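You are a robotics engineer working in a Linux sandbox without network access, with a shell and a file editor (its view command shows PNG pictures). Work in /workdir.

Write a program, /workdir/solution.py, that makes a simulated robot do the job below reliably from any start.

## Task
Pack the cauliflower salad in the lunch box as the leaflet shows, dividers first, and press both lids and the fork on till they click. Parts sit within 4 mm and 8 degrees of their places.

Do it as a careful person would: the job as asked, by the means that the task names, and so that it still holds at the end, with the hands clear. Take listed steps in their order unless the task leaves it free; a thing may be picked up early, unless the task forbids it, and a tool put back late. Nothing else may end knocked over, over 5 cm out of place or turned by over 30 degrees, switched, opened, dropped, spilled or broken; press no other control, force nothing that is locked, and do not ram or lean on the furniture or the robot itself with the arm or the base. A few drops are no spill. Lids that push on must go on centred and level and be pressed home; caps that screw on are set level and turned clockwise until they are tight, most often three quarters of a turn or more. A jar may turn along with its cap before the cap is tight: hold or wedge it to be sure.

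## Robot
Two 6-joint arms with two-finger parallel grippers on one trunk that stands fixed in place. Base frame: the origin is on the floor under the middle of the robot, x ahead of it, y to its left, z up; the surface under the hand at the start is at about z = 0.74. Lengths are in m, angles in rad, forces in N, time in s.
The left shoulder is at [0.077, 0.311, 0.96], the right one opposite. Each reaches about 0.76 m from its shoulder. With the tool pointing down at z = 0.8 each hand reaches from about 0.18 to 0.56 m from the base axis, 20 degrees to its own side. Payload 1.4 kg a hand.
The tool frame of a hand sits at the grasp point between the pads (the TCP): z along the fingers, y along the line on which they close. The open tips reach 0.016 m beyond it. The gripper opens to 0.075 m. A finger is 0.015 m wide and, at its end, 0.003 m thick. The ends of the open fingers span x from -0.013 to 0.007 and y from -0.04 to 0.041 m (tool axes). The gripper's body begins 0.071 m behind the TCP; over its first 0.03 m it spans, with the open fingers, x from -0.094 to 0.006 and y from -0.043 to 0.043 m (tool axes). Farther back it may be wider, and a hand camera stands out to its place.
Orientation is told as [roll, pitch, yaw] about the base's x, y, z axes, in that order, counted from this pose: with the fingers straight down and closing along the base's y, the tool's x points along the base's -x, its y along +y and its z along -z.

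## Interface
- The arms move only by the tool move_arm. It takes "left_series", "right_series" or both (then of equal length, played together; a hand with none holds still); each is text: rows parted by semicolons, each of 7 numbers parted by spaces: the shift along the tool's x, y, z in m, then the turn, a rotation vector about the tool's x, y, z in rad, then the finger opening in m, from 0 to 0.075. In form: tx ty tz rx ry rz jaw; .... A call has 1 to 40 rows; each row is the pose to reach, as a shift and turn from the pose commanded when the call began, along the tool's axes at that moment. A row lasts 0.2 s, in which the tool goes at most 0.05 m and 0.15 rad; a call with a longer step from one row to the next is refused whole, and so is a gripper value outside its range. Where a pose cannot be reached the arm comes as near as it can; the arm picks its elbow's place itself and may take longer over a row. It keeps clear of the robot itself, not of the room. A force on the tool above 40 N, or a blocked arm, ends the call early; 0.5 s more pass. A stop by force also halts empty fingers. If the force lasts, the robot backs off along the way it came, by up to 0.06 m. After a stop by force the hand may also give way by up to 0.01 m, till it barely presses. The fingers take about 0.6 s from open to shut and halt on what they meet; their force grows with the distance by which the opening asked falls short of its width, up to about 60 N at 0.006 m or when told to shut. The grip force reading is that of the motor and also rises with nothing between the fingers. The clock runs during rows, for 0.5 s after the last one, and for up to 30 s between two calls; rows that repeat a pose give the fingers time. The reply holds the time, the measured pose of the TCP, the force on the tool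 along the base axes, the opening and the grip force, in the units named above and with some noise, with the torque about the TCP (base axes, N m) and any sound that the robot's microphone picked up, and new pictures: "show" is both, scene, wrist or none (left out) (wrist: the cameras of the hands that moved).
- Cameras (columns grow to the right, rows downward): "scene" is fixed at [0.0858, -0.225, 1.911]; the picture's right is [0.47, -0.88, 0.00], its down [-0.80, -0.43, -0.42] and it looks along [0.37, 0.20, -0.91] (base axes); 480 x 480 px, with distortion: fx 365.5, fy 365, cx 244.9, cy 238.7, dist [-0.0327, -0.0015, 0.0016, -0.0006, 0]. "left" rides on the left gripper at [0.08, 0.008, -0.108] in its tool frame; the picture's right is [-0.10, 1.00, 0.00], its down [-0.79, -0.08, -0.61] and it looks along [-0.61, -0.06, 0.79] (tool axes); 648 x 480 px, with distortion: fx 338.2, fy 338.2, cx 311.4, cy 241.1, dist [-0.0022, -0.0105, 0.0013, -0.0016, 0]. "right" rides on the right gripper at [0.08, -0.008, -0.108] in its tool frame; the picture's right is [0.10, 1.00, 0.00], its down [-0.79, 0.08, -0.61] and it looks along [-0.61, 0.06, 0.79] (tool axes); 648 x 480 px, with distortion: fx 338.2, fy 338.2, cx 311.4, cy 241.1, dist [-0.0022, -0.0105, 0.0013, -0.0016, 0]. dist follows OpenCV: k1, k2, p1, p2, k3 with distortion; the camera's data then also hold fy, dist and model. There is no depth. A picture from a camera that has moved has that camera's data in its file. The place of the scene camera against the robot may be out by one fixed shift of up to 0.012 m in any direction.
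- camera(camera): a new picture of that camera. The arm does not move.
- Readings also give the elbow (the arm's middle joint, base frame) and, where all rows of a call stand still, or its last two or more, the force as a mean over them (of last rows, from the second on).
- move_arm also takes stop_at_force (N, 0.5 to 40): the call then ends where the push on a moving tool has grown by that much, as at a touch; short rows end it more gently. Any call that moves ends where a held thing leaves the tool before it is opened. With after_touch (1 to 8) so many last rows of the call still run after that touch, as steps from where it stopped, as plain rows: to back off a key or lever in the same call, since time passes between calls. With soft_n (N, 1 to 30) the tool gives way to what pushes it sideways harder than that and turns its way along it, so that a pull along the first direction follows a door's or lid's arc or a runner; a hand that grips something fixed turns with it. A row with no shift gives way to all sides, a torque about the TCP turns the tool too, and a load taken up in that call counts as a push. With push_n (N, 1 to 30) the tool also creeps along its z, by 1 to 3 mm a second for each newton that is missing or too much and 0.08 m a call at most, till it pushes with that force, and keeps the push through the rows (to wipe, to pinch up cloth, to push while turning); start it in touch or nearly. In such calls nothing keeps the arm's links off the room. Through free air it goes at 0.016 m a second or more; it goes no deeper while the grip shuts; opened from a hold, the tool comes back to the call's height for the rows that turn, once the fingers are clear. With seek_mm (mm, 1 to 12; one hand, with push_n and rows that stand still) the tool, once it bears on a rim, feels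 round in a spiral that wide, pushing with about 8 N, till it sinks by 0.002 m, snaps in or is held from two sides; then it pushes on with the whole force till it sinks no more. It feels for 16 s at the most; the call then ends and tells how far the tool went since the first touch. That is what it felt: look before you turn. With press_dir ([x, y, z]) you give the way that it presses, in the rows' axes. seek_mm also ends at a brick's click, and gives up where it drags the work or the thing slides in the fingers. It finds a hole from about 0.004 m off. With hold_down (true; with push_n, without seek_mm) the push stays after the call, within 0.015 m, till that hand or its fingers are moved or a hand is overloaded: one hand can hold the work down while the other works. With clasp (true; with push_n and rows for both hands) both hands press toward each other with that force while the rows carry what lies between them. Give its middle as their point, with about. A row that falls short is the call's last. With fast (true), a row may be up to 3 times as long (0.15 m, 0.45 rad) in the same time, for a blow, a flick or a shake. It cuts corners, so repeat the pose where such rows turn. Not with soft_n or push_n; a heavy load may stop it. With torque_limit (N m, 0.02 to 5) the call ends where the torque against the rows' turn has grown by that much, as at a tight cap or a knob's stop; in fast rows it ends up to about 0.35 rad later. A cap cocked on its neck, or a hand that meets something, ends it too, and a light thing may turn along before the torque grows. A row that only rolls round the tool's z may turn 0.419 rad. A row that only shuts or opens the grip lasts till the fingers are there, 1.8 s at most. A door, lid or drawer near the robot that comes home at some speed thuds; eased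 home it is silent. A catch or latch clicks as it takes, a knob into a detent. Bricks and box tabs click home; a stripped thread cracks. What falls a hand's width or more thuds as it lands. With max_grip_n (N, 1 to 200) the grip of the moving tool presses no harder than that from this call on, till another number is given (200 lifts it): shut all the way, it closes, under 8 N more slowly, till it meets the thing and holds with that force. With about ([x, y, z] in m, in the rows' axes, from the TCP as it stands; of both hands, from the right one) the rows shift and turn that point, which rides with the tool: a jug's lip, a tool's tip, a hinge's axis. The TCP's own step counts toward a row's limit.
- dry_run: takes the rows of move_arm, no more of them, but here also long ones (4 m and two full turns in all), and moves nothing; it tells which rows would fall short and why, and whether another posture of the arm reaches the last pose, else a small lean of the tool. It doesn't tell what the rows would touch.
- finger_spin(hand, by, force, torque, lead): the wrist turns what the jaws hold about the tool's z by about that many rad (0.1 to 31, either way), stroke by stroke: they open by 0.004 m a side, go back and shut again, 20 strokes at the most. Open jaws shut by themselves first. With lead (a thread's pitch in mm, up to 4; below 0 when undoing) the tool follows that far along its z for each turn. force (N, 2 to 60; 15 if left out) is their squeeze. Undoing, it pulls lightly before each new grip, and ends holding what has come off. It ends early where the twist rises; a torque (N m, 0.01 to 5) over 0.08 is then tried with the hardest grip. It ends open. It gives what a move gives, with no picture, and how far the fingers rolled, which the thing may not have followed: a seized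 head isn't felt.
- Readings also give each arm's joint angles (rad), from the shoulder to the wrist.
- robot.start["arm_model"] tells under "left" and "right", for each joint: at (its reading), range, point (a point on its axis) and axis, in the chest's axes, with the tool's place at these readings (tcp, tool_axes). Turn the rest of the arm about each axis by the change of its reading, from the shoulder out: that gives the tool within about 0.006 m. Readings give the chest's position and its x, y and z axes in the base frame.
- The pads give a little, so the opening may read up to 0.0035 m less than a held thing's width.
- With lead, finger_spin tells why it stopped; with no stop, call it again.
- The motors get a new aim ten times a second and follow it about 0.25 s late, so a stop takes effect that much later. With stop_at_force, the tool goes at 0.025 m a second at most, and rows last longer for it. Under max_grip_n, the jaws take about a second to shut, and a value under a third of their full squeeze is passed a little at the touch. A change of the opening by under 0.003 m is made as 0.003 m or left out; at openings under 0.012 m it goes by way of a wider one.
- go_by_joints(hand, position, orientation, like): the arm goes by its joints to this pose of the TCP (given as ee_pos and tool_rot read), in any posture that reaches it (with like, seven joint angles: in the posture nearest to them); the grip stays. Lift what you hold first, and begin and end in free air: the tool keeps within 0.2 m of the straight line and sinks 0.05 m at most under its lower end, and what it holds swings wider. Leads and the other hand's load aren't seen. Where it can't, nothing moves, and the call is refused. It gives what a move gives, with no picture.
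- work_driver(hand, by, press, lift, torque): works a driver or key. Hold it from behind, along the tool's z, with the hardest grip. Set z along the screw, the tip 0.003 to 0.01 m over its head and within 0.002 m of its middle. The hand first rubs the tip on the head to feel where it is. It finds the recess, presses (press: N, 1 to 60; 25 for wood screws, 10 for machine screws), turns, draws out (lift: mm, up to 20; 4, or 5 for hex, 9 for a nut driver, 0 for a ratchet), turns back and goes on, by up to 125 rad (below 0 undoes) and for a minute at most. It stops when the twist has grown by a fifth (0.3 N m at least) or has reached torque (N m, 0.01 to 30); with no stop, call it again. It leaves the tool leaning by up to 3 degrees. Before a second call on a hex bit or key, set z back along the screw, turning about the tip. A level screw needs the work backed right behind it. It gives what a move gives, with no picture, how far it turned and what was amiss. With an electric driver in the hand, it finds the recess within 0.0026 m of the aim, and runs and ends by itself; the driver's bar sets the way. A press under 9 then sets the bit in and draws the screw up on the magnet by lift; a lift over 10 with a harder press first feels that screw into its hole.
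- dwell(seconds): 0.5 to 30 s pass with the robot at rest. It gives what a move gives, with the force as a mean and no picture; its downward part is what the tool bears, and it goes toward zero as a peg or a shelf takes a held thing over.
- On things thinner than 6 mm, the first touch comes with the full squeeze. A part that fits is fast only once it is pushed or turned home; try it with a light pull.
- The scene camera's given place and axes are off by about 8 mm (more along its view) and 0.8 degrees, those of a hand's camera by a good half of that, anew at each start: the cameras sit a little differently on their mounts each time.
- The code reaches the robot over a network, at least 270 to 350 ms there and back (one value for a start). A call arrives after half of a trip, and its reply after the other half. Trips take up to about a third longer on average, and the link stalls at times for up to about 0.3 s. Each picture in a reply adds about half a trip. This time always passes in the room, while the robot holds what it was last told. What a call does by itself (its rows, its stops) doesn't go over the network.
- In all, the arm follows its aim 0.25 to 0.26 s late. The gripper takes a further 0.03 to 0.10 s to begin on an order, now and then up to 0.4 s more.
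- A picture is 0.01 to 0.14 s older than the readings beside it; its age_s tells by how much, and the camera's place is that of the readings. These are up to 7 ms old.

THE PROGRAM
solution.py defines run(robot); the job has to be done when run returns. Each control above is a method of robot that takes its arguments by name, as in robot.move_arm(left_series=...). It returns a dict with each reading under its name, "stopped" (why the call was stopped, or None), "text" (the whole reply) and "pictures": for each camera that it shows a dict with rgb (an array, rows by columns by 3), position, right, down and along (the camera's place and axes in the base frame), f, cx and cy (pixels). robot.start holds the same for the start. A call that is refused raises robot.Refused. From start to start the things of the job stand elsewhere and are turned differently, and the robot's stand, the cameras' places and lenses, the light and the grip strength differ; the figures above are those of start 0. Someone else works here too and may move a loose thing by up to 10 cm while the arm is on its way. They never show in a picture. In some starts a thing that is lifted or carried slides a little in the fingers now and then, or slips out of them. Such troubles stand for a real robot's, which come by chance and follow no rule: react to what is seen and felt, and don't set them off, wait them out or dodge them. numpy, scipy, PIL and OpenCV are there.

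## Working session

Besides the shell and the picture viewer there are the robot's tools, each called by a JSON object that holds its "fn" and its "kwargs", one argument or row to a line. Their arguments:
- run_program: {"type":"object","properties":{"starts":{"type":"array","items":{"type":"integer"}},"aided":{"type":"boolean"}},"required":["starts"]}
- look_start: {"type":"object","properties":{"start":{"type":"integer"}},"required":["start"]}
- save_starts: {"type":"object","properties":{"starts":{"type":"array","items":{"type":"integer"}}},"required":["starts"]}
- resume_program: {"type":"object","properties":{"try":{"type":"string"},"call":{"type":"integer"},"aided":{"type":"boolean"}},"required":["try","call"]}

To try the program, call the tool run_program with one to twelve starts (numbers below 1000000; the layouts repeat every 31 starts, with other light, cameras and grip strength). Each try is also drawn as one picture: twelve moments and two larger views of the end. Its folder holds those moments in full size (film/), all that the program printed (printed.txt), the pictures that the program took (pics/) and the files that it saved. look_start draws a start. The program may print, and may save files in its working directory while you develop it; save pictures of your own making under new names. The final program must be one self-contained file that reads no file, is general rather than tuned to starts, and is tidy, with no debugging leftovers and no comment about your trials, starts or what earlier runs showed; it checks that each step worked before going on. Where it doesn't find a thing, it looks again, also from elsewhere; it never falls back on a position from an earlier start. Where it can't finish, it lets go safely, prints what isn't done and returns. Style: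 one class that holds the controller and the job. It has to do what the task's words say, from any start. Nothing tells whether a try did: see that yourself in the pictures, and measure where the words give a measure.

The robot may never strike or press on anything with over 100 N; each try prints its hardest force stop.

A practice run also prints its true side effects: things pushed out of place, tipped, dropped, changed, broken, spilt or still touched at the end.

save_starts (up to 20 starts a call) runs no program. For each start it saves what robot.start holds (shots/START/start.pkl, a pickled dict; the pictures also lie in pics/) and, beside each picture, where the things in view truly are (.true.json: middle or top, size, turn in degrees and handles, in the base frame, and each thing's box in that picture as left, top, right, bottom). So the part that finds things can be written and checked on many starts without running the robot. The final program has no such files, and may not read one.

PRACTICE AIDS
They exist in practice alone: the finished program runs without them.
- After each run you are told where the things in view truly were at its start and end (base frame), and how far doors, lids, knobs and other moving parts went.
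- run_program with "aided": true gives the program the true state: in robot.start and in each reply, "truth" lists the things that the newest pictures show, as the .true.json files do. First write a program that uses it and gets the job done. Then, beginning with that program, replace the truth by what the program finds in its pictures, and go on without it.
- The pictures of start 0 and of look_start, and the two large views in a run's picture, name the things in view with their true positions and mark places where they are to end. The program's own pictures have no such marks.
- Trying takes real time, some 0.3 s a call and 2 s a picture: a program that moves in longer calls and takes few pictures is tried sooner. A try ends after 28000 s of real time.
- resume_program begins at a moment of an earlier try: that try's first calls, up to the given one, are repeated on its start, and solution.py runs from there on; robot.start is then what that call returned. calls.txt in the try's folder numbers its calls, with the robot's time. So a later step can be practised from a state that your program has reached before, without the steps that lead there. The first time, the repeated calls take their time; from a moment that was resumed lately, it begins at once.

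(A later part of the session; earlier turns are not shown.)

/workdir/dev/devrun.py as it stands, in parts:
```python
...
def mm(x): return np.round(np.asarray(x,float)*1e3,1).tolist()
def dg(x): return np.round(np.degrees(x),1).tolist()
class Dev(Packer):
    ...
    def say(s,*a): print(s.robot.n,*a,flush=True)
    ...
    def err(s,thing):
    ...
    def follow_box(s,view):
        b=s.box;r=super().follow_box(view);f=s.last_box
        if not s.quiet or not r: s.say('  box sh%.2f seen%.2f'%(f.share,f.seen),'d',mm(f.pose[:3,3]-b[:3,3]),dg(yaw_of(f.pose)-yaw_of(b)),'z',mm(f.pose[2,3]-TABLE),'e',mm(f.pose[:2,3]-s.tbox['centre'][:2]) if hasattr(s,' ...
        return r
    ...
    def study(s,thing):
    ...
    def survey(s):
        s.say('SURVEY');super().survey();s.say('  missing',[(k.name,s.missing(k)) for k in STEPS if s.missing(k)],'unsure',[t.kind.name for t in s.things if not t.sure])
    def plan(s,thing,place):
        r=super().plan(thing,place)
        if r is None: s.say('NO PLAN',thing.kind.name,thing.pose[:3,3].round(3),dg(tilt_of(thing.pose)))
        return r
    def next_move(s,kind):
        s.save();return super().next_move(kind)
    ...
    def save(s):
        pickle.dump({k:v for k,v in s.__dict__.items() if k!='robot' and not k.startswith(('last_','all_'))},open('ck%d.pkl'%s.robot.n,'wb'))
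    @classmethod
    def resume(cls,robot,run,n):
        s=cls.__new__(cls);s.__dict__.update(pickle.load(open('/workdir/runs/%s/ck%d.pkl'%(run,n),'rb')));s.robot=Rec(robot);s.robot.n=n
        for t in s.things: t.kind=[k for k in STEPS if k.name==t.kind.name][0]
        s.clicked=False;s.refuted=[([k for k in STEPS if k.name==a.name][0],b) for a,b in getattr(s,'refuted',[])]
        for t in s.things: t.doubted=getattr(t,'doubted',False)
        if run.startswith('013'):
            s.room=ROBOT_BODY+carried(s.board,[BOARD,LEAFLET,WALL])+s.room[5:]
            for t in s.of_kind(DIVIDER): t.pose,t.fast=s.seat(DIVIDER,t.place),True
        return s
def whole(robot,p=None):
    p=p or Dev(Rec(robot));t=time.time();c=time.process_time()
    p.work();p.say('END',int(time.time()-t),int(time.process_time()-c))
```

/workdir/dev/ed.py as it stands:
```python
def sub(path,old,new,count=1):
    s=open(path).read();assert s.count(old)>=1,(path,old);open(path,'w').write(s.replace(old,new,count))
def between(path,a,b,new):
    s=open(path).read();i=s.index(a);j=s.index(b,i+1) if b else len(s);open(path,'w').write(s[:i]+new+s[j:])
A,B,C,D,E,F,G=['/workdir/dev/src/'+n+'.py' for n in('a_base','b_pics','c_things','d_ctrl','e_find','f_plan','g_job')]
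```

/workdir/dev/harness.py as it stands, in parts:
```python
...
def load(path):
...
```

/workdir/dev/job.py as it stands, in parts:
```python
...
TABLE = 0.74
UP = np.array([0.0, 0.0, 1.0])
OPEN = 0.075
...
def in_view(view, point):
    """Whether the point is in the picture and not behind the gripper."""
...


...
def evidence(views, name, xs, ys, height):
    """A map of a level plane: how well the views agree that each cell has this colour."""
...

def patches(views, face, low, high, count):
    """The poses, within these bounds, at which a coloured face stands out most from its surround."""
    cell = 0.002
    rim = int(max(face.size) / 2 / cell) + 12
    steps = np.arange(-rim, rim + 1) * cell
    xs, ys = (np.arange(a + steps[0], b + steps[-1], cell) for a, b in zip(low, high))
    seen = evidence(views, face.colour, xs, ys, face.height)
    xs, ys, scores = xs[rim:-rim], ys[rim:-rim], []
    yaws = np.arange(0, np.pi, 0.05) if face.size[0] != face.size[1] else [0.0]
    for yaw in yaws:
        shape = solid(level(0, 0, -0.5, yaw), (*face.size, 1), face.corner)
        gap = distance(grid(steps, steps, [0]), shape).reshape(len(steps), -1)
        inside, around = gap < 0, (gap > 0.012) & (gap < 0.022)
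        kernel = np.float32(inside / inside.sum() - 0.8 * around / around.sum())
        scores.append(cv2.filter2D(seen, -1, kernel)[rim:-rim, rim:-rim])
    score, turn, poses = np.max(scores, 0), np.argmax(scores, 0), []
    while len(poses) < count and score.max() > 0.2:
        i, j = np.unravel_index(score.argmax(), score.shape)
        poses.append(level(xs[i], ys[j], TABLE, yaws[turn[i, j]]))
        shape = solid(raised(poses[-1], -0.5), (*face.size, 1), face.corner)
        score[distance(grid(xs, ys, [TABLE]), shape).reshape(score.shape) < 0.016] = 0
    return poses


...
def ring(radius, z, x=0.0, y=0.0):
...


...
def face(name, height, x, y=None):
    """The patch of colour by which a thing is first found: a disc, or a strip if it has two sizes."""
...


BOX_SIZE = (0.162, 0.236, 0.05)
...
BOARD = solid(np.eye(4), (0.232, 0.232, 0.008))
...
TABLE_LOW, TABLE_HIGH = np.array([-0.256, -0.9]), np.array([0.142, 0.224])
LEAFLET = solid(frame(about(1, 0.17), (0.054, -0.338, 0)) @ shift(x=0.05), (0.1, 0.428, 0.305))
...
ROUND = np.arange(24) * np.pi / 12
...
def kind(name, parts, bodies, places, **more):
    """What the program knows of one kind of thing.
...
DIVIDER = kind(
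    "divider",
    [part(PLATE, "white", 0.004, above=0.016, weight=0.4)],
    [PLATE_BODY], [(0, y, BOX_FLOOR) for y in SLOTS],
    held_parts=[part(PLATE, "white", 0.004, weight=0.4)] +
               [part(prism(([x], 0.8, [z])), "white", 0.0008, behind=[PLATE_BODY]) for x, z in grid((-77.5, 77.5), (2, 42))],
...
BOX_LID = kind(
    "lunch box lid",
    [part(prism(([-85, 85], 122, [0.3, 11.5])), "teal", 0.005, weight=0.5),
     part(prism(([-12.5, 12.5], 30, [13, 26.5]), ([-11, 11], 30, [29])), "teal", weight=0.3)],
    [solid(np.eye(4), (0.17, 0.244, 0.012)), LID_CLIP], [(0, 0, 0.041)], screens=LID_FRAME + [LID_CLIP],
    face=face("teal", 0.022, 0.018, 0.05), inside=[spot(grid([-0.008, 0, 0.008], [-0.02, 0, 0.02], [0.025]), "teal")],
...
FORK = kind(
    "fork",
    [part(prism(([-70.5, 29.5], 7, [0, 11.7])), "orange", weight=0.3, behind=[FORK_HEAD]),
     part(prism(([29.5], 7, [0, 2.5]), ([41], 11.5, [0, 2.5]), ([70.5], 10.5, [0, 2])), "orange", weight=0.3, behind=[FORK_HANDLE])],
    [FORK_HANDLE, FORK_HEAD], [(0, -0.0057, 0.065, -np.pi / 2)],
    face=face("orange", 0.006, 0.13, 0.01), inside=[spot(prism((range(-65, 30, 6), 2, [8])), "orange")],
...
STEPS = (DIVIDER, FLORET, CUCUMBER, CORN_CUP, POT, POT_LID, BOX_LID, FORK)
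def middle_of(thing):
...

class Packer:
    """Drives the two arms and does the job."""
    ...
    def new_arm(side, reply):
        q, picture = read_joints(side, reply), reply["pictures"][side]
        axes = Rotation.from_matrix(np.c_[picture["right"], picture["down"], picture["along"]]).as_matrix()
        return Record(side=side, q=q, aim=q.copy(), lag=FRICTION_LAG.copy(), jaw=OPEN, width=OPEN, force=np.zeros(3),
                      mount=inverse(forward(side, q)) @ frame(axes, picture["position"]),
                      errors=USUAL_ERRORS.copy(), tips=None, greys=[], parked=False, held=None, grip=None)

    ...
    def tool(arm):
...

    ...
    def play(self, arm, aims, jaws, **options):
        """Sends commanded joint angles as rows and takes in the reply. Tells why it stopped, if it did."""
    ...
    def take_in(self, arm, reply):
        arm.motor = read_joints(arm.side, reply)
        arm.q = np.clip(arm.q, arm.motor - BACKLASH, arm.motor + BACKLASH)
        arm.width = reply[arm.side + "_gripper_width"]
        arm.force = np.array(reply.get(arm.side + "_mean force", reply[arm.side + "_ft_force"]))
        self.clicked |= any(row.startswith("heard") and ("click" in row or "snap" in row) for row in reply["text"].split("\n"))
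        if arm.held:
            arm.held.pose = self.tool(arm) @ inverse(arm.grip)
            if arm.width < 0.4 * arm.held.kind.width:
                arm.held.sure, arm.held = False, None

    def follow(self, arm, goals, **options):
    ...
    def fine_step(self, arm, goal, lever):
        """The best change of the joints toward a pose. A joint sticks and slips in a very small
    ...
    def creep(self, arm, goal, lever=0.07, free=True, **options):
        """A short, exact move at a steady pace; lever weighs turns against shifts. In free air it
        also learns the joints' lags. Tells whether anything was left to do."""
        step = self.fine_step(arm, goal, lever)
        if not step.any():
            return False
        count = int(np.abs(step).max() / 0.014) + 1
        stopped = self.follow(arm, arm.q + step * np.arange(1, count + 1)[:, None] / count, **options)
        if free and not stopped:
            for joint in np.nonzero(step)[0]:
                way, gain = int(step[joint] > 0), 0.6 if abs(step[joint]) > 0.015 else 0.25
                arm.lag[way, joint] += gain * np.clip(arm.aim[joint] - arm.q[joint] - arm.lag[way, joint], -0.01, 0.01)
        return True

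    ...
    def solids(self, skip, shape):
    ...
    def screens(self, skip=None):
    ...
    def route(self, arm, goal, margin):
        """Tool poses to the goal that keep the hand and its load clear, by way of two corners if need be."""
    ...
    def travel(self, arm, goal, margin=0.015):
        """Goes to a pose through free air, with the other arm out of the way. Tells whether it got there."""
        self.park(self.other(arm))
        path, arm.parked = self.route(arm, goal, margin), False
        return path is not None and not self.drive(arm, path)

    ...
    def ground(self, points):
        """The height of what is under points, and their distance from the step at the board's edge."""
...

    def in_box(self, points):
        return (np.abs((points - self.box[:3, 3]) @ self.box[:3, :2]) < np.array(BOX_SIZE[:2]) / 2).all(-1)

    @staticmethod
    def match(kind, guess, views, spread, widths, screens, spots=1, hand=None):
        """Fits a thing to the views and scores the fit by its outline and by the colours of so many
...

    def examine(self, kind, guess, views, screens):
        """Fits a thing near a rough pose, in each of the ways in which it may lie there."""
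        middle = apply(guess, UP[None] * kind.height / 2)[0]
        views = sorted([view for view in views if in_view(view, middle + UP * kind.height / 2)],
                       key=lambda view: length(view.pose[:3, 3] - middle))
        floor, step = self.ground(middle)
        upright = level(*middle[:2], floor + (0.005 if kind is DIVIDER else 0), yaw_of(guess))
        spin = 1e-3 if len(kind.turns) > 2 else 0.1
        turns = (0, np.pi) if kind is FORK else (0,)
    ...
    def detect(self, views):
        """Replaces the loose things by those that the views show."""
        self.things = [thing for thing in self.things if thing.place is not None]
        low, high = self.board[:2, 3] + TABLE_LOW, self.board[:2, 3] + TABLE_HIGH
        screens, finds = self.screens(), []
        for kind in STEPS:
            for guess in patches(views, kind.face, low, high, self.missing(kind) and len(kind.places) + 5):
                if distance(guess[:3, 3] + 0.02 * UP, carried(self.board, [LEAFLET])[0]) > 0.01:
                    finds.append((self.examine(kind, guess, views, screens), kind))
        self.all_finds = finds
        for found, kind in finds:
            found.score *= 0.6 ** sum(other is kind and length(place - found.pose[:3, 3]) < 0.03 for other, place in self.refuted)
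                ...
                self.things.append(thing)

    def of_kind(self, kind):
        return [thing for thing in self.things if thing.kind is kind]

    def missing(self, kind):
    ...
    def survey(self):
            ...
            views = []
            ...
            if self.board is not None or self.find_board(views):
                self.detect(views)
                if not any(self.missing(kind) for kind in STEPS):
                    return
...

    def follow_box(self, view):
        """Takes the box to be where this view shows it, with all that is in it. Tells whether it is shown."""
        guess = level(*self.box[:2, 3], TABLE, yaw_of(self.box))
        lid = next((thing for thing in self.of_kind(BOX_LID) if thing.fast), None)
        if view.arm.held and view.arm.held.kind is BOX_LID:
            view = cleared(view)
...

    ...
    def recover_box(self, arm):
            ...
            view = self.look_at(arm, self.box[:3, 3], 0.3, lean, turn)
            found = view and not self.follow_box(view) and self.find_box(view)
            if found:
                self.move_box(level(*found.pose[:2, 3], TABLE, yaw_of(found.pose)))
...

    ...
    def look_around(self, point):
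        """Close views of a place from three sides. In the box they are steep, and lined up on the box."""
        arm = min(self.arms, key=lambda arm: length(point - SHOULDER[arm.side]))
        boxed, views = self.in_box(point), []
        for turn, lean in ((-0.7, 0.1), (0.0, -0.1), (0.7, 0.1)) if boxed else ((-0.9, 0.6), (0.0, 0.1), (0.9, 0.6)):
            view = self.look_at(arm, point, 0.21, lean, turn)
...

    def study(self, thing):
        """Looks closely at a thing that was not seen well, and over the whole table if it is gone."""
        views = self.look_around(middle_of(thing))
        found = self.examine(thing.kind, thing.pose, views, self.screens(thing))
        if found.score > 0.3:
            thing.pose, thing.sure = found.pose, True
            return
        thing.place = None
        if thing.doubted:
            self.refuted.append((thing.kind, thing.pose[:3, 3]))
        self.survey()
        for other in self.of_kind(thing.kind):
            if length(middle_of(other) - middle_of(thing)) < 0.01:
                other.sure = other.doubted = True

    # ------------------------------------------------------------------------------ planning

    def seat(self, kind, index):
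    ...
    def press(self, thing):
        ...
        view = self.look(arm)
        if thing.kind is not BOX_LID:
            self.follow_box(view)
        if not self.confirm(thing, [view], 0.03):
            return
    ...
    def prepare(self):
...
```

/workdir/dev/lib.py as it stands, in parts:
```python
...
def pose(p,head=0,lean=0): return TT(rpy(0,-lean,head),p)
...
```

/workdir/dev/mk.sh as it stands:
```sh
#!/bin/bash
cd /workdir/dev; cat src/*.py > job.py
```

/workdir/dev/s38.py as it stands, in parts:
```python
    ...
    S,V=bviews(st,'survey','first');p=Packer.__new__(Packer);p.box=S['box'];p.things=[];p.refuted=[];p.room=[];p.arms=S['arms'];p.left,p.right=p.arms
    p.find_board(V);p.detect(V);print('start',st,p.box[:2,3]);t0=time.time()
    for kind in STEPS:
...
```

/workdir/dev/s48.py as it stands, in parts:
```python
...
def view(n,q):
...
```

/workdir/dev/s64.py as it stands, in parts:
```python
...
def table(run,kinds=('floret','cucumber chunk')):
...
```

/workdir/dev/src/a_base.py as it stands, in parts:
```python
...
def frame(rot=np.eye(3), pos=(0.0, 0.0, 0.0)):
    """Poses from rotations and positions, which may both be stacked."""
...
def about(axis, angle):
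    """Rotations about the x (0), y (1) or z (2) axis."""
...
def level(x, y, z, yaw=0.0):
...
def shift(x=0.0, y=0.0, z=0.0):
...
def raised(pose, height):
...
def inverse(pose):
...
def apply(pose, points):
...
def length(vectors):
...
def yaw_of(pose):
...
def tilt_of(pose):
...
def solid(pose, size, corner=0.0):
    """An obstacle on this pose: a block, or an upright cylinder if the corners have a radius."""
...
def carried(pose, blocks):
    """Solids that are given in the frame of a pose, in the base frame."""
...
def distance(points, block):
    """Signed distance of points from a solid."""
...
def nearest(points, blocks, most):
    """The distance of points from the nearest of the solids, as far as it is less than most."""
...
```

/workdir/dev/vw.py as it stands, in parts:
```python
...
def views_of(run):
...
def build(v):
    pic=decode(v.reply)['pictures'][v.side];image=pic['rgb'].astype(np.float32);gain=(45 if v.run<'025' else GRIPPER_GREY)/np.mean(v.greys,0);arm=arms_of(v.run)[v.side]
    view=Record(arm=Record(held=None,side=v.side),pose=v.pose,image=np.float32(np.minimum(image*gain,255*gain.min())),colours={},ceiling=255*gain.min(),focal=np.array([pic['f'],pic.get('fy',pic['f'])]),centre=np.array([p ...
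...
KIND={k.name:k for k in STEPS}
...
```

```bash
cd /workdir; cat > dev/s76.py <<'E'
"""lid on the box: fits from perturbed guesses"""
from vw import *
run='025_start33';V=views_of(run)
p=Dev.resume(Record(Refused=KeyError,start={'pictures':{}}),run,803) if False else None
S=pickle.load(open('/workdir/runs/%s/ck803.pkl'%run,'rb'));p=Packer.__new__(Packer);p.__dict__.update(S)
for t in p.things: t.kind=KIND[t.kind.name]
lid=p.of_kind(BOX_LID)[0]
for ns in ((829,831,833),(854,856,858),(881,883,885)):
  W=[build(v) for v in V if v.n in ns];T=[t for v in V if v.n==ns[0] for t in v.reply['truth'] if t['name']=='lunch box lid'];print(ns,T[0]['centre'] if T else None,T[0]['yaw'] if T else None,p.box[:3,3],dg(yaw_of(p.box)))
  scr=p.screens(lid)
  for lift in (0.016,0.032,0.048,0.064):
    f=Record(**{**vars(BOX_LID.face),'height':BOX_LID.face.height+lift})
    G=patches(W,f,np.array((.523,.011))-.08,np.array((.523,.011))+.08,3);print('lift',lift,[(mm(g[:2,3]),dg(yaw_of(g))) for g in G])
  rng=np.random.default_rng(0)
  for widths in ((16,10,7,6),(40,25,16,10,7,6)):
    o=[]
    for k in range(12):
        g=level(*(np.array((.512,.010))+rng.normal(0,.012,2)),TABLE+.05,yaw_of(p.box)+rng.normal(0,.06))
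        f=p.match(BOX_LID,g,W,[.01,.01,.004,.15,.15,.15],widths,scr);o.append('%.2f%s'%(f.score,np.round(mm(f.pose[:3,3]-(.512,.01,.74))).astype(int).tolist()+[int(dg(tilt_of(f.pose)))]))
    print(widths,' '.join(o))
E
OMP_NUM_THREADS=1 python dev/s76.py
```

```text
(829, 831, 833) [0.512, 0.01, 0.804] -89.0 [0.523  0.0148 0.7396] 0.7
lift 0.016 [([527.0, -1.0], 5.7), ([551.0, 11.0], 8.6), ([443.0, -67.0], 169.0)]
lift 0.032 [([523.0, 7.0], 0.0), ([601.0, -9.0], 0.0), ([601.0, -61.0], 0.0)]
lift 0.048 [([513.0, 9.0], 2.9), ([585.0, 23.0], 0.0), ([585.0, 79.0], 0.0)]
lift 0.064 [([507.0, 17.0], 0.0), ([567.0, 29.0], 163.3), ([561.0, -55.0], 0.0)]
(16, 10, 7, 6) 0.96[2, 1, 48, 3] 0.96[2, 1, 48, 3] 0.59[3, 2, 48, 2] 0.96[2, 1, 48, 3] 0.00[-28, 0, 46, 3] 0.96[2, 1, 48, 3] 0.96[2, 1, 48, 3] 0.41[16, 0, 43, 1] 0.96[2, 1, 48, 3] 0.96[2, 1, 48, 3] 0.96[2, 1, 48, 3] 0.96[2, 1, 48, 3]
(40, 25, 16, 10, 7, 6) 0.96[2, 1, 48, 3] 0.96[2, 1, 48, 3] 0.96[2, 1, 48, 3] 0.96[2, 1, 48, 3] 0.96[2, 1, 48, 3] 0.96[2, 1, 48, 3] 0.96[2, 1, 48, 3] 0.96[2, 1, 48, 3] 0.96[2, 1, 48, 3] 0.96[2, 1, 48, 3] 0.96[2, 1, 48, 3] 0.96[2, 1, 48, 3]
(854, 856, 858) [0.512, 0.01, 0.804] -89.0 [0.523  0.0148 0.7396] 0.7
lift 0.016 [([443.0, 79.0], 0.0), ([443.0, 27.0], 0.0), ([443.0, -15.0], 0.0)]
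lift 0.032 [([523.0, 13.0], 171.9), ([551.0, 31.0], 114.6), ([601.0, -69.0], 5.7)]
lift 0.048 [([511.0, 13.0], 171.9), ([577.0, -69.0], 0.0), ([537.0, 17.0], 171.9)]
lift 0.064 [([483.0, -39.0], 97.4), ([481.0, 11.0], 0.0), ([485.0, -65.0], 163.3)]
(16, 10, 7, 6) 0.71[1, 1, 48, 3] 0.71[1, 1, 48, 3] 0.40[14, 10, 48, 1] 0.71[1, 1, 48, 3] 0.48[-3, 1, 48, 3] 0.72[1, 1, 48, 3] 0.48[1, 9, 48, 2] 0.49[14, 1, 47, 2] 0.71[1, 1, 48, 3] 0.58[-1, 1, 48, 3] 0.58[-2, 1, 48, 3] 0.71[1, 1, 48, 3]
(40, 25, 16, 10, 7, 6) 0.71[1, 1, 48, 3] 0.33[10, -11, 48, 5] 0.71[1, 1, 48, 3] 0.71[1, 1, 48, 3] 0.48[14, 1, 47, 2] 0.71[1, 1, 48, 3] 0.71[1, 1, 48, 3] 0.71[1, 1, 48, 3] 0.71[1, 1, 48, 3] 0.71[1, 1, 48, 3] 0.71[1, 1, 48, 3] 0.50[-4, 2, 49, 2]
(881, 883, 885) [0.512, 0.01, 0.804] -89.0 [0.523  0.0148 0.7396] 0.7
lift 0.016 [([443.0, -35.0], 0.0), ([571.0, -5.0], 2.9), ([443.0, 89.0], 11.5)]
lift 0.032 [([533.0, 3.0], 25.8), ([561.0, 3.0], 149.0), ([513.0, -15.0], 103.1)]
lift 0.048 [([515.0, 11.0], 8.6), ([489.0, 15.0], 140.4), ([581.0, 35.0], 174.8)]
lift 0.064 [([497.0, 35.0], 43.0), ([551.0, 17.0], 0.0), ([463.0, -3.0], 68.8)]
(16, 10, 7, 6) 0.71[2, 1, 49, 3] 0.72[2, 1, 49, 3] 0.48[5, 2, 49, 2] 0.56[-1, 1, 49, 4] 0.27[-16, 1, 48, 4] 0.71[2, 1, 49, 3] 0.72[2, 1, 49, 3] 0.46[9, 1, 49, 2] 0.72[2, 1, 49, 3] 0.60[0, 1, 49, 3] 0.60[0, 1, 49, 4] 0.72[2, 1, 49, 3]
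(40, 25, 16, 10, 7, 6) 0.72[2, 1, 49, 3] 0.72[2, 1, 49, 3] 0.72[2, 1, 49, 3] 0.72[2, 1, 49, 3] 0.72[2, 1, 49, 3] 0.72[2, 1, 49, 3] 0.72[2, 1, 49, 3] 0.72[2, 1, 49, 3] 0.72[2, 1, 49, 3] 0.72[2, 1, 49, 3] 0.72[2, 1, 49, 3] 0.21[-26, 1, 47, 7]
```

```bash
cd /workdir/dev; cat > e_.py <<'E'
from ed import *
# slip: stop creeping
sub(D,"tips=None, greys=[], parked=False, held=None, grip=None)","tips=None, greys=[], parked=False, held=None, grip=None, slipped=False)")
sub(D,'''            arm.held.pose = self.tool(arm) @ inverse(arm.grip)
            if arm.width < 0.4 * arm.held.kind.width:
                arm.held.sure, arm.held = False, None
''','''            pose = arm.held.pose = self.tool(arm) @ inverse(arm.grip)
            if arm.width < 0.4 * arm.held.kind.width:
                arm.held.pose = level(*pose[:2, 3], min(pose[2, 3], TABLE + BOX_SIZE[2] * self.in_box(pose[:3, 3])), yaw_of(pose))
                arm.held.sure, arm.held, arm.slipped = False, None, True
''')
sub(D,'''        also learns the joints' lags. Tells whether anything was left to do."""
        step = self.fine_step(arm, goal, lever)
        if not step.any():''','''        also learns the joints' lags. Tells whether anything was left to do; after a slip nothing is."""
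        step = self.fine_step(arm, goal, lever)
        if arm.slipped or not step.any():''')
sub(D,"path, arm.parked = self.route(arm, goal, margin), False","path, arm.parked, arm.slipped = self.route(arm, goal, margin), False, False")
sub(B,'''def patches(views, face, low, high, count):
    """The poses, within these bounds, at which a coloured face stands out most from its surround."""''','''def patches(views, face, low, high, count, lift=0.0):
    """The poses, within these bounds and so far above the table, at which a coloured face stands
    out most from its surround."""''')
sub(B,"seen = evidence(views, face.colour, xs, ys, face.height)","seen = evidence(views, face.colour, xs, ys, face.height + lift)")
sub(B,'''        poses.append(level(xs[i], ys[j], TABLE, yaws[turn[i, j]]))
        shape = solid(raised(poses[-1], -0.5)''','''        poses.append(level(xs[i], ys[j], TABLE + lift, yaws[turn[i, j]]))
        shape = solid(raised(poses[-1], -0.5)''')
sub(E,'''    def in_box(self, points):
        return (np.abs((points - self.box[:3, 3]) @ self.box[:3, :2]) < np.array(BOX_SIZE[:2]) / 2).all(-1)
''','''    def in_box(self, points, margin=0.0):
        return (np.abs((points - self.box[:3, 3]) @ self.box[:3, :2]) < np.array(BOX_SIZE[:2]) / 2 + margin).all(-1)

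    def covered(self):
        """Whether the lid lies loose on the box and hides it."""
        return any(not lid.fast and self.in_box(lid.pose[:3, 3], 0.05) and not any(lid is arm.held for arm in self.arms)
                   for lid in self.of_kind(BOX_LID))
''')
between(E,"    def examine(self","    def of_kind(self",'''    def examine(self, kind, guess, views, screens, lift=0.0):
        """Fits a thing near a rough pose, in each of the ways in which it may lie there, on the ground or
        on something that lifts it."""
        middle = apply(guess, UP[None] * kind.height / 2)[0]
        views = sorted([view for view in views if in_view(view, middle + UP * kind.height / 2)],
                       key=lambda view: length(view.pose[:3, 3] - middle))
        floor, step = self.ground(middle)
        upright = level(*middle[:2], guess[2, 3] if lift else floor + (0.005 if kind is DIVIDER else 0), yaw_of(guess))
        firm, loose = (0.002, 0.003, 1.0), (0.005, 0.15, 0.94)      # spread in height and tilt, and credit
        tries = [(upright @ level(0, 0, 0, turn), *(loose if lift else firm)) for turn in ((0, np.pi) if kind is FORK else (0,))]
        if tilt_of(guess) > 0.06 or guess[2, 3] > upright[2, 3] + 0.004:
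            tries.append((guess, *loose))
        at_edge = len(kind.turns) > 2 and step < 0.03
        if at_edge:
            outward = np.round(np.arctan2(*(middle - self.board[:3, 3])[1::-1]) / (np.pi / 2)) * np.pi / 2
            tries += [(level(*middle[:2], 2 * (TABLE + BOARD.half[2]) - floor), *firm),
                      (level(*middle[:2], TABLE + 0.006, outward) @ frame(about(1, 0.25)), 0.005, 0.2, 0.94)]
        plain = len(tries)
        if kind.tipped:
            tilt, height = kind.tipped
            tries += [(raised(upright, height) @ frame(about(2, turn) @ about(1, tilt)) @ shift(z=-0.6 * kind.height),
                       0.003 + lift / 10, 0.15, 0.9) for turn in ROUND[::3]]
        finds = []
        for pose, rise, tilt, credit in tries:
            spread = [0.01, 0.01, rise, tilt, tilt, max(1e-3 if len(kind.turns) > 2 else 0.1, tilt * (tilt > 0.1))]
            widths = (40, 25, 16, 10, 7, 6) if kind is BOX_LID and credit < 1 else (16, 10, 7, 6)
            found = self.match(kind, pose, views, spread, widths, screens, len(kind.inside))
            support = self.ground(apply(found.pose, ring(0.008, 0)))[0].max()
            found.score *= 0.6 if at_edge and credit == 1 and abs(found.pose[2, 3] - support) > 0.005 else credit
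            finds.append(found)
            if found.score > 0.88 or len(finds) == plain + 1 and max(each.score for each in finds) < 0.1:
                break
        self.last_finds = finds
        return max(finds, key=lambda found: found.score)

    def detect(self, views, middle, extent, least):
        """Adds the missing things that the views show around a point. By the box they may lie on top of something."""
        low = np.maximum(middle[:2] - extent, self.board[:2, 3] + TABLE_LOW)
        high = np.minimum(middle[:2] + extent, self.board[:2, 3] + TABLE_HIGH)
        self.admit(self.candidates(views, low, high, 0.0), least)
        low, high = np.maximum(low, self.box[:2, 3] - (0.13, 0.17)), np.minimum(high, self.box[:2, 3] + (0.13, 0.17))
        self.admit([found for lift in (0.016, 0.032, 0.048, 0.064) for found in self.candidates(views, low, high, lift)], 0.45)

    def candidates(self, views, low, high, lift):
        """Fits of the missing kinds of things within these bounds. Those that have misled before count less."""
        screens, finds = self.screens(), []
        for kind in filter(self.missing, STEPS) if (high - low > 0.01).all() else ():
            for guess in patches(views, kind.face, low, high, len(kind.places) + 5, lift):
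                if distance(guess[:3, 3] + 0.02 * UP, carried(self.board, [LEAFLET])[0]) > 0.01:
                    found = self.examine(kind, guess, views, screens, lift)
                    found.kind = kind
                    found.score *= 0.6 ** sum(other is kind and length(place - found.pose[:3, 3]) < 0.03
                                              for other, place in self.refuted)
                    finds.append(found)
        self.all_finds = finds
        return finds

    def admit(self, finds, least):
        """Takes the best of the fits for things, unless they lie within something else."""
        for found in sorted(finds, key=lambda found: (found.kind is not BOX_LID, -found.score)):
            kind, foot = found.kind, found.pose[:3, 3]
            thing = Record(kind=kind, pose=found.pose, sure=found.sure, place=None, fast=False, doubted=False, tries=0)
            clash = (any(length(middle_of(thing) - middle_of(other)) < 0.025 for other in self.things)
                     or kind is DIVIDER and nearest(foot[None], self.solids(None, "bodies"), 0.01)[0] < 0
                     or kind is BOX_LID and self.in_box(foot, 0.06) and foot[2] < TABLE + 0.015)
            if found.score > least and not clash and self.missing(kind):
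                self.things.append(thing)

''')
sub(E,'''                self.detect(views)
''','''                self.things = [thing for thing in self.things if thing.place is not None]
                self.detect(views, self.box[:3, 3], 1.0, 0.3)
''')
sub(E,'''        """Takes the box to be where this view shows it, with all that is in it. Tells whether it is shown."""
''','''        """Takes the box to be where this view shows it, with all that is in it. Tells whether it is shown."""
        if self.covered():
            return False
''')
sub(E,"        boxed, views = self.in_box(point), []\n        for turn, lean in ((-0.7, 0.1), (0.0, -0.1), (0.7, 0.1)) if boxed","        boxed, views = self.in_box(point) and not self.covered(), []\n        for turn, lean in ((-0.7, 0.1), (0.0, -0.1), (0.7, 0.1)) if boxed")
between(E,"    def study(self",None,'''    def study(self, thing):
        """Looks closely at a thing that was not seen well; if it is gone, around there and then over the whole table."""
        views = self.look_around(middle_of(thing))
        found = self.examine(thing.kind, thing.pose, views, self.screens(thing))
        if found.score > 0.3:
            thing.pose, thing.sure = found.pose, True
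            return
        self.things = [other for other in self.things if other is not thing]
        if thing.doubted:
            self.refuted.append((thing.kind, thing.pose[:3, 3]))
        self.detect(views, middle_of(thing), 0.11, 0.5)
        if self.missing(thing.kind):
            self.survey()
        for other in self.of_kind(thing.kind):
            if length(middle_of(other) - middle_of(thing)) < 0.01:
                other.sure = other.doubted = True
''')
sub('devrun.py',"b=s.box;r=super().follow_box(view);f=s.last_box","if s.covered(): s.say('  covered');return False\n        b=s.box;r=super().follow_box(view);f=s.last_box")
sub('devrun.py',"        for t in s.things: t.doubted","        for a in s.arms: a.slipped=False\n        for t in s.things: t.doubted")
sub('devrun.py',"    def plan(s,","    def admit(s,finds,least):\n        n=len(s.things);super().admit(finds,least)\n        if n>3 and finds: s.say('  admit',[(f.kind.name[:6],round(float(f.score),2)) for f in finds if f.score>.15],[(t.kind.name,s.err(t)) for t in s.things[n:]])\n    def plan(s,")
sub('s38.py',"p.detect(V)","p.detect(V,p.box[:3,3],1,.3)")
E
python e_.py; ./mk.sh; grep -n "detect(" s*.py | grep -v "^s38" | cut -c1-120; cat s72.py
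```

```text
s30.py:6:    p.detect(V);print('t',round(time.time()-t0,1),'missing',[(k.name,p.missing(k)) for k in STEPS if p.missing(
s43.py:6:    p.find_board(V);p.detect(V);print('start',st,'board',p.board[:2,3],'wall',p.board[0,3]+.142)
s71.py:3:p.find_board(V);p.detect(V);ims=[]
s72.py:5:    p.find_board(V);p.detect(V);print(st,{k.name[:12]:round(float(min(f.score for f,kk in p.all_finds if kk is 
from data import *
NAMES={'floret':'raw floret','corn cup':'sweet corn cup','fork':'picnic fork'}
for st in [int(a) for a in sys.argv[1:]] or RUNS:
    S,V=bviews(st,'survey','first');p=Packer.__new__(Packer);p.box=S['box'];p.things=[];p.room=[];p.refuted=[]
    p.find_board(V);p.detect(V);print(st,{k.name[:12]:round(float(min(f.score for f,kk in p.all_finds if kk is k and any(f.pose is t.pose for t in p.things))),2) for k in STEPS})
    for f,k in p.all_finds:
        if f.score>.3 and not any(f.pose is th.pose for th in p.things):
            m=apply(f.pose,UP[None]*k.height/2)[0];t=min(S['true'],key=lambda t:length(t['centre']-m))
            print('    ',k.name,round(float(f.score),2),'seen%.2f'%f.seen,np.round(f.fills,2),(m-p.board[:3,3]).round(3),dg(yaw_of(f.pose)) if 0 else round(np.degrees(yaw_of(f.pose))),'near',t['name'],round(length(t['centre']-m)*1e3))
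```

```bash
cd /workdir/dev; cat > e_.py <<'E'
from ed import *
sub(F,'''        if thing.kind is not BOX_LID:
            self.follow_box(view)
        if not self.confirm''','''        self.follow_box(view)
        if not self.confirm''')
sub('devrun.py',"def whole(",'''class Drop(Dev):
    """Practice only: opens the fingers at chosen moments. drops: {kind name: [stage or None for each carry]}"""
    drops={};stage=None
    def fumble(s,arm):
        s.say('*** DROP',arm.held.kind.name,s.stage,arm.held.pose[:3,3].round(3));s.stage=None
        Packer.play(s,arm,[arm.aim]*3,min(OPEN,arm.width+.012));Packer.play(s,arm,[arm.aim]*6,0.0)
    def pick(s,thing,leg):
        r=super().pick(thing,leg);todo=s.drops.get(thing.kind.name)
        s.stage=todo.pop(0) if r and todo else None
        if s.stage=='rise': s.fumble(leg.arm);return False
        return r
    def drive(s,arm,path,**o):
        if arm.held and isinstance(s.stage,float):
            super().drive(arm,path[:int(len(path)*s.stage)+1]);s.fumble(arm);return 'lost'
        return super().drive(arm,path,**o)
    def line_up(s,arm,goal,entry,lever):
        if arm.held and s.stage=='hover': s.fumble(arm)
        if arm.held and s.stage=='half': s.creep(arm,raised(goal,.035),lever);s.fumble(arm)
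        super().line_up(arm,goal,entry,lever)
def whole(''')
E
python e_.py; ./mk.sh; cd ..; grep -nE "DONE|PICK (dress|lunch|fork)" runs/025_start34/printed.txt | cut -c1-120; ls runs/025_start34 | tr '\n' ' '
cat > solution.py <<'E'
import sys; sys.path.insert(0,'/workdir/dev')
from devrun import *
def run(robot):
    p=Drop.resume(robot,'025_start34',N);p.drops={'dressing pot lid':['hover'],'lunch box lid':['hover'],'fork':['hover']}
    whole(robot,p)
E
```

```text
19:126 DONE divider
84:371 DONE floret
116:504 DONE cucumber chunk
124:531 DONE corn cup
125:531 PICK dressing pot [0.319 0.207] right cost0.5 direct
132:556 DONE dressing pot
133:556 PICK dressing pot lid [0.32  0.282] left cost2.4 [0.3  0.06]
139:578 PICK dressing pot lid [0.297 0.061] right cost0.2 direct
154:637 DONE dressing pot lid
162:643 DONE floret
167:649 DONE cucumber chunk
168:649 PICK lunch box lid [ 0.523 -0.446] right cost0.0 direct
179:688 DONE lunch box lid
180:688 PICK fork [ 0.312 -0.097] right cost0.3 direct
193:726 DONE fork
calls.txt ck126.pkl ck151.pkl ck186.pkl ck212.pkl ck247.pkl ck269.pkl ck304.pkl ck331.pkl ck371.pkl ck404.pkl ck431.pkl ck460.pkl ck504.pkl ck531.pkl ck556.pkl ck578.pkl ck637.pkl ck643.pkl ck649.pkl ck688.pkl ck75.pkl ck99.pkl film film.png log.pkl pics printed.txt solution.py views.pkl 
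```

```bash
cd /workdir/dev; cat > e_.py <<'E'
from ed import *
sub('devrun.py',"    def next_move(s,","    def prepare(s):\n        if s.box is None: super().prepare()\n    def next_move(s,")
sub('devrun.py',"if k!='robot' and","if k not in('robot','drops','stage') and")
E
python e_.py; cd ..; sed -i 's/,N)/,578)/' solution.py
```

```text
(no output)
```

{"fn": "resume_program", "kwargs": {
  "try": "025_start34",
  "call": 578,
  "aided": true
}}

```text
start 34: the program ran to its end; ended at 2029 s after 276 calls; force stops 0; side effects: none; picture: runs/026_start34/film.png
truly, at the start (base frame, m): lunch box middle [0.439, -0.107, 0.765], turned -96.0 degrees; divider middle [0.311, -0.358, 0.767], turned -91.0 degrees; divider middle [0.355, -0.358, 0.767], turned -91.0 degrees; raw floret middle [0.422, 0.333, 0.765], turned -90.0 degrees; raw floret middle [0.476, 0.169, 0.765], turned 92.0 degrees; raw floret middle [0.574, 0.333, 0.765], turned 4.0 degrees; raw floret middle [0.595, 0.216, 0.765], turned 97.0 degrees; raw floret middle [0.498, 0.257, 0.765], turned 98.0 degrees; raw floret middle [0.48, 0.073, 0.757], turned -132.0 degrees; cucumber chunk middle [0.297, 0.024, 0.752], turned -170.0 degrees; cucumber chunk middle [0.329, 0.419, 0.752], turned -144.0 degrees; cucumber chunk middle [0.545, 0.421, 0.752], turned -3.0 degrees; sweet corn cup middle [0.309, 0.114, 0.759], turned -125.0 degrees; dressing pot middle [0.318, 0.207, 0.758], turned -103.0 degrees; dressing pot lid middle [0.319, 0.282, 0.746], turned 93.0 degrees; lunch box lid middle [0.522, -0.444, 0.754], turned -92.0 degrees
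truly, at the end (base frame, m): lunch box middle [0.437, -0.106, 0.765], turned -96.0 degrees; divider middle [0.433, -0.151, 0.766], turned 174.0 degrees; divider middle [0.439, -0.094, 0.766], turned 174.0 degrees; raw floret middle [0.392, -0.061, 0.761], turned -51.0 degrees; raw floret middle [0.492, -0.073, 0.761], turned -34.0 degrees; raw floret middle [0.445, -0.017, 0.761], turned -47.0 degrees; raw floret middle [0.442, -0.067, 0.761], turned 135.0 degrees; raw floret middle [0.394, -0.014, 0.761], turned 77.0 degrees; raw floret middle [0.497, -0.023, 0.761], turned 132.0 degrees; cucumber chunk middle [0.485, -0.127, 0.756], turned -146.0 degrees; cucumber chunk middle [0.435, -0.123, 0.756], turned 75.0 degrees; cucumber chunk middle [0.385, -0.117, 0.756], turned 156.0 degrees; sweet corn cup middle [0.39, -0.182, 0.763], turned -176.0 degrees; dressing pot middle [0.469, -0.189, 0.762], turned -80.0 degrees; dressing pot lid middle [0.469, -0.189, 0.778], turned -98.0 degrees; lunch box lid middle [0.437, -0.106, 0.797], turned -96.0 degrees
wn [-0.7, -0.3, 0.5] [0.0, 0.4, 0.0] att [-6.0, -0.0, 0.0] F [-1.0, -0.0, 2.0]
715   let go est[-0.7, -0.3, 1.5] t0 F [-1.0, -0.0, 2.0]
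717 PRESS lunch box lid
720   covered
720   confirm lunch bo 1 sc0.95 seen0.73 d [-0.1, 0.2, 2.1] est[-0.2, 0.2, 2.1] t0 TRUE[-0.1, 1.0, 2.5] t0
724   down [-1.6, -0.2, 1.6] [0.2, 0.8, -0.3] att [-6.0, 6.0, 0.0] F [-1.0, -1.0, 5.0]
   ! 730 move_arm ['heard: snap']
732   pressed 19 True
732 DONE lunch box lid
732 PICK fork [ 0.312 -0.097] right cost0.3 direct
734   confirm fork 1 sc1.00 seen0.54 d [0.7, -0.2, -0.4] 
740   down [-0.5, -0.9, -0.4] [-1.0, 0.4, -0.2] att [90.0, -0.0, -0.0] F [-0.0, -0.0, 2.0]
744   grip sc1.00 seen0.37 w 13.3 d [-0.1, 0.2, 1.3] [-0.0, 0.0, -0.1] 
744 *** DROP fork hover [ 0.439 -0.112  0.872]
747   PUT FAILED
747 STUDY fork [ 0.44  -0.112]
753   studied [0.06, 0.11, 0.83] 
753 PICK fork [ 0.438 -0.111] right cost0.0 direct
755   confirm fork 1 sc0.99 seen0.38 d [-0.1, 0.4, -0.2] est[0.3, 0.9, -0.5] t3
762   down [-1.8, -1.1, -1.2] [-0.4, 0.5, 0.6] att [85.0, 7.0, -3.0] F [-1.0, -1.0, 2.0]
766   grip sc1.00 seen0.37 w 13.7 d [-0.1, 0.3, 0.7] [-0.0, -0.3, -0.1] 
771   down [-0.4, -0.7, 0.1] [0.2, 0.5, -0.2] att [84.0, 7.0, 0.0] F [-1.0, -0.0, 3.0]
771   let go est[-0.6, -0.7, 0.9] t0 F [-1.0, -0.0, 3.0]
773 INSPECT 1
779   confirm fork 3 sc0.87 seen0.79 d [0.9, -2.3, -0.1] est[0.9, -2.1, -0.1] t2
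779 PRESS fork
782   confirm fork 1 sc0.92 seen0.61 d [-0.4, -1.1, -0.1] est[0.7, -3.3, -0.3] t1
789   down [0.1, 0.2, 4.4] [0.3, 0.5, -0.2] att [84.0, 6.0, -0.0] F [3.0, 2.0, 6.0]
802   pressed 34 False
802 STUDY fork [ 0.437 -0.114]
808   studied [0.05, 0.02, 0.84] 
808 PICK fork [ 0.438 -0.113] right cost0.0 direct
810   confirm fork 1 sc0.99 seen0.37 d [-0.1, 0.4, -0.2] est[0.7, -2.0, -1.4] t3
820   down [0.7, 0.9, 3.8] [-0.1, -0.7, 0.7] att [85.0, 7.0, -4.0] F [6.0, 4.0, -1.0]
824   grip sc1.00 seen0.39 w 13.3 d [-0.6, 1.0, -0.2] [0.0, 0.6, 0.2] 
831   down [-0.0, -0.1, -0.4] [-0.1, 0.4, -0.2] att [84.0, 8.0, 0.0] F [-2.0, -1.0, 2.0]
831   let go est[-0.4, -0.1, 0.7] t0 F [-2.0, -1.0, 2.0]
833 INSPECT 1
839   confirm fork 3 sc0.87 seen0.79 d [0.8, -2.0, -0.2] est[0.7, -1.8, -0.2] t2
839 PRESS fork
842   confirm fork 1 sc0.88 seen0.57 d [-0.5, -1.0, -0.2] est[0.4, -2.9, -0.4] t1
850   down [-0.2, 0.7, 4.5] [-1.0, -0.6, 0.5] att [84.0, 6.0, 0.0] F [4.0, 2.0, 7.0]
   ! 851 move_arm ['heard: snap']
853   pressed 4 True
853 DONE fork
The lunch box is packed and shut, with the fork on it.
854 END 408 14
```

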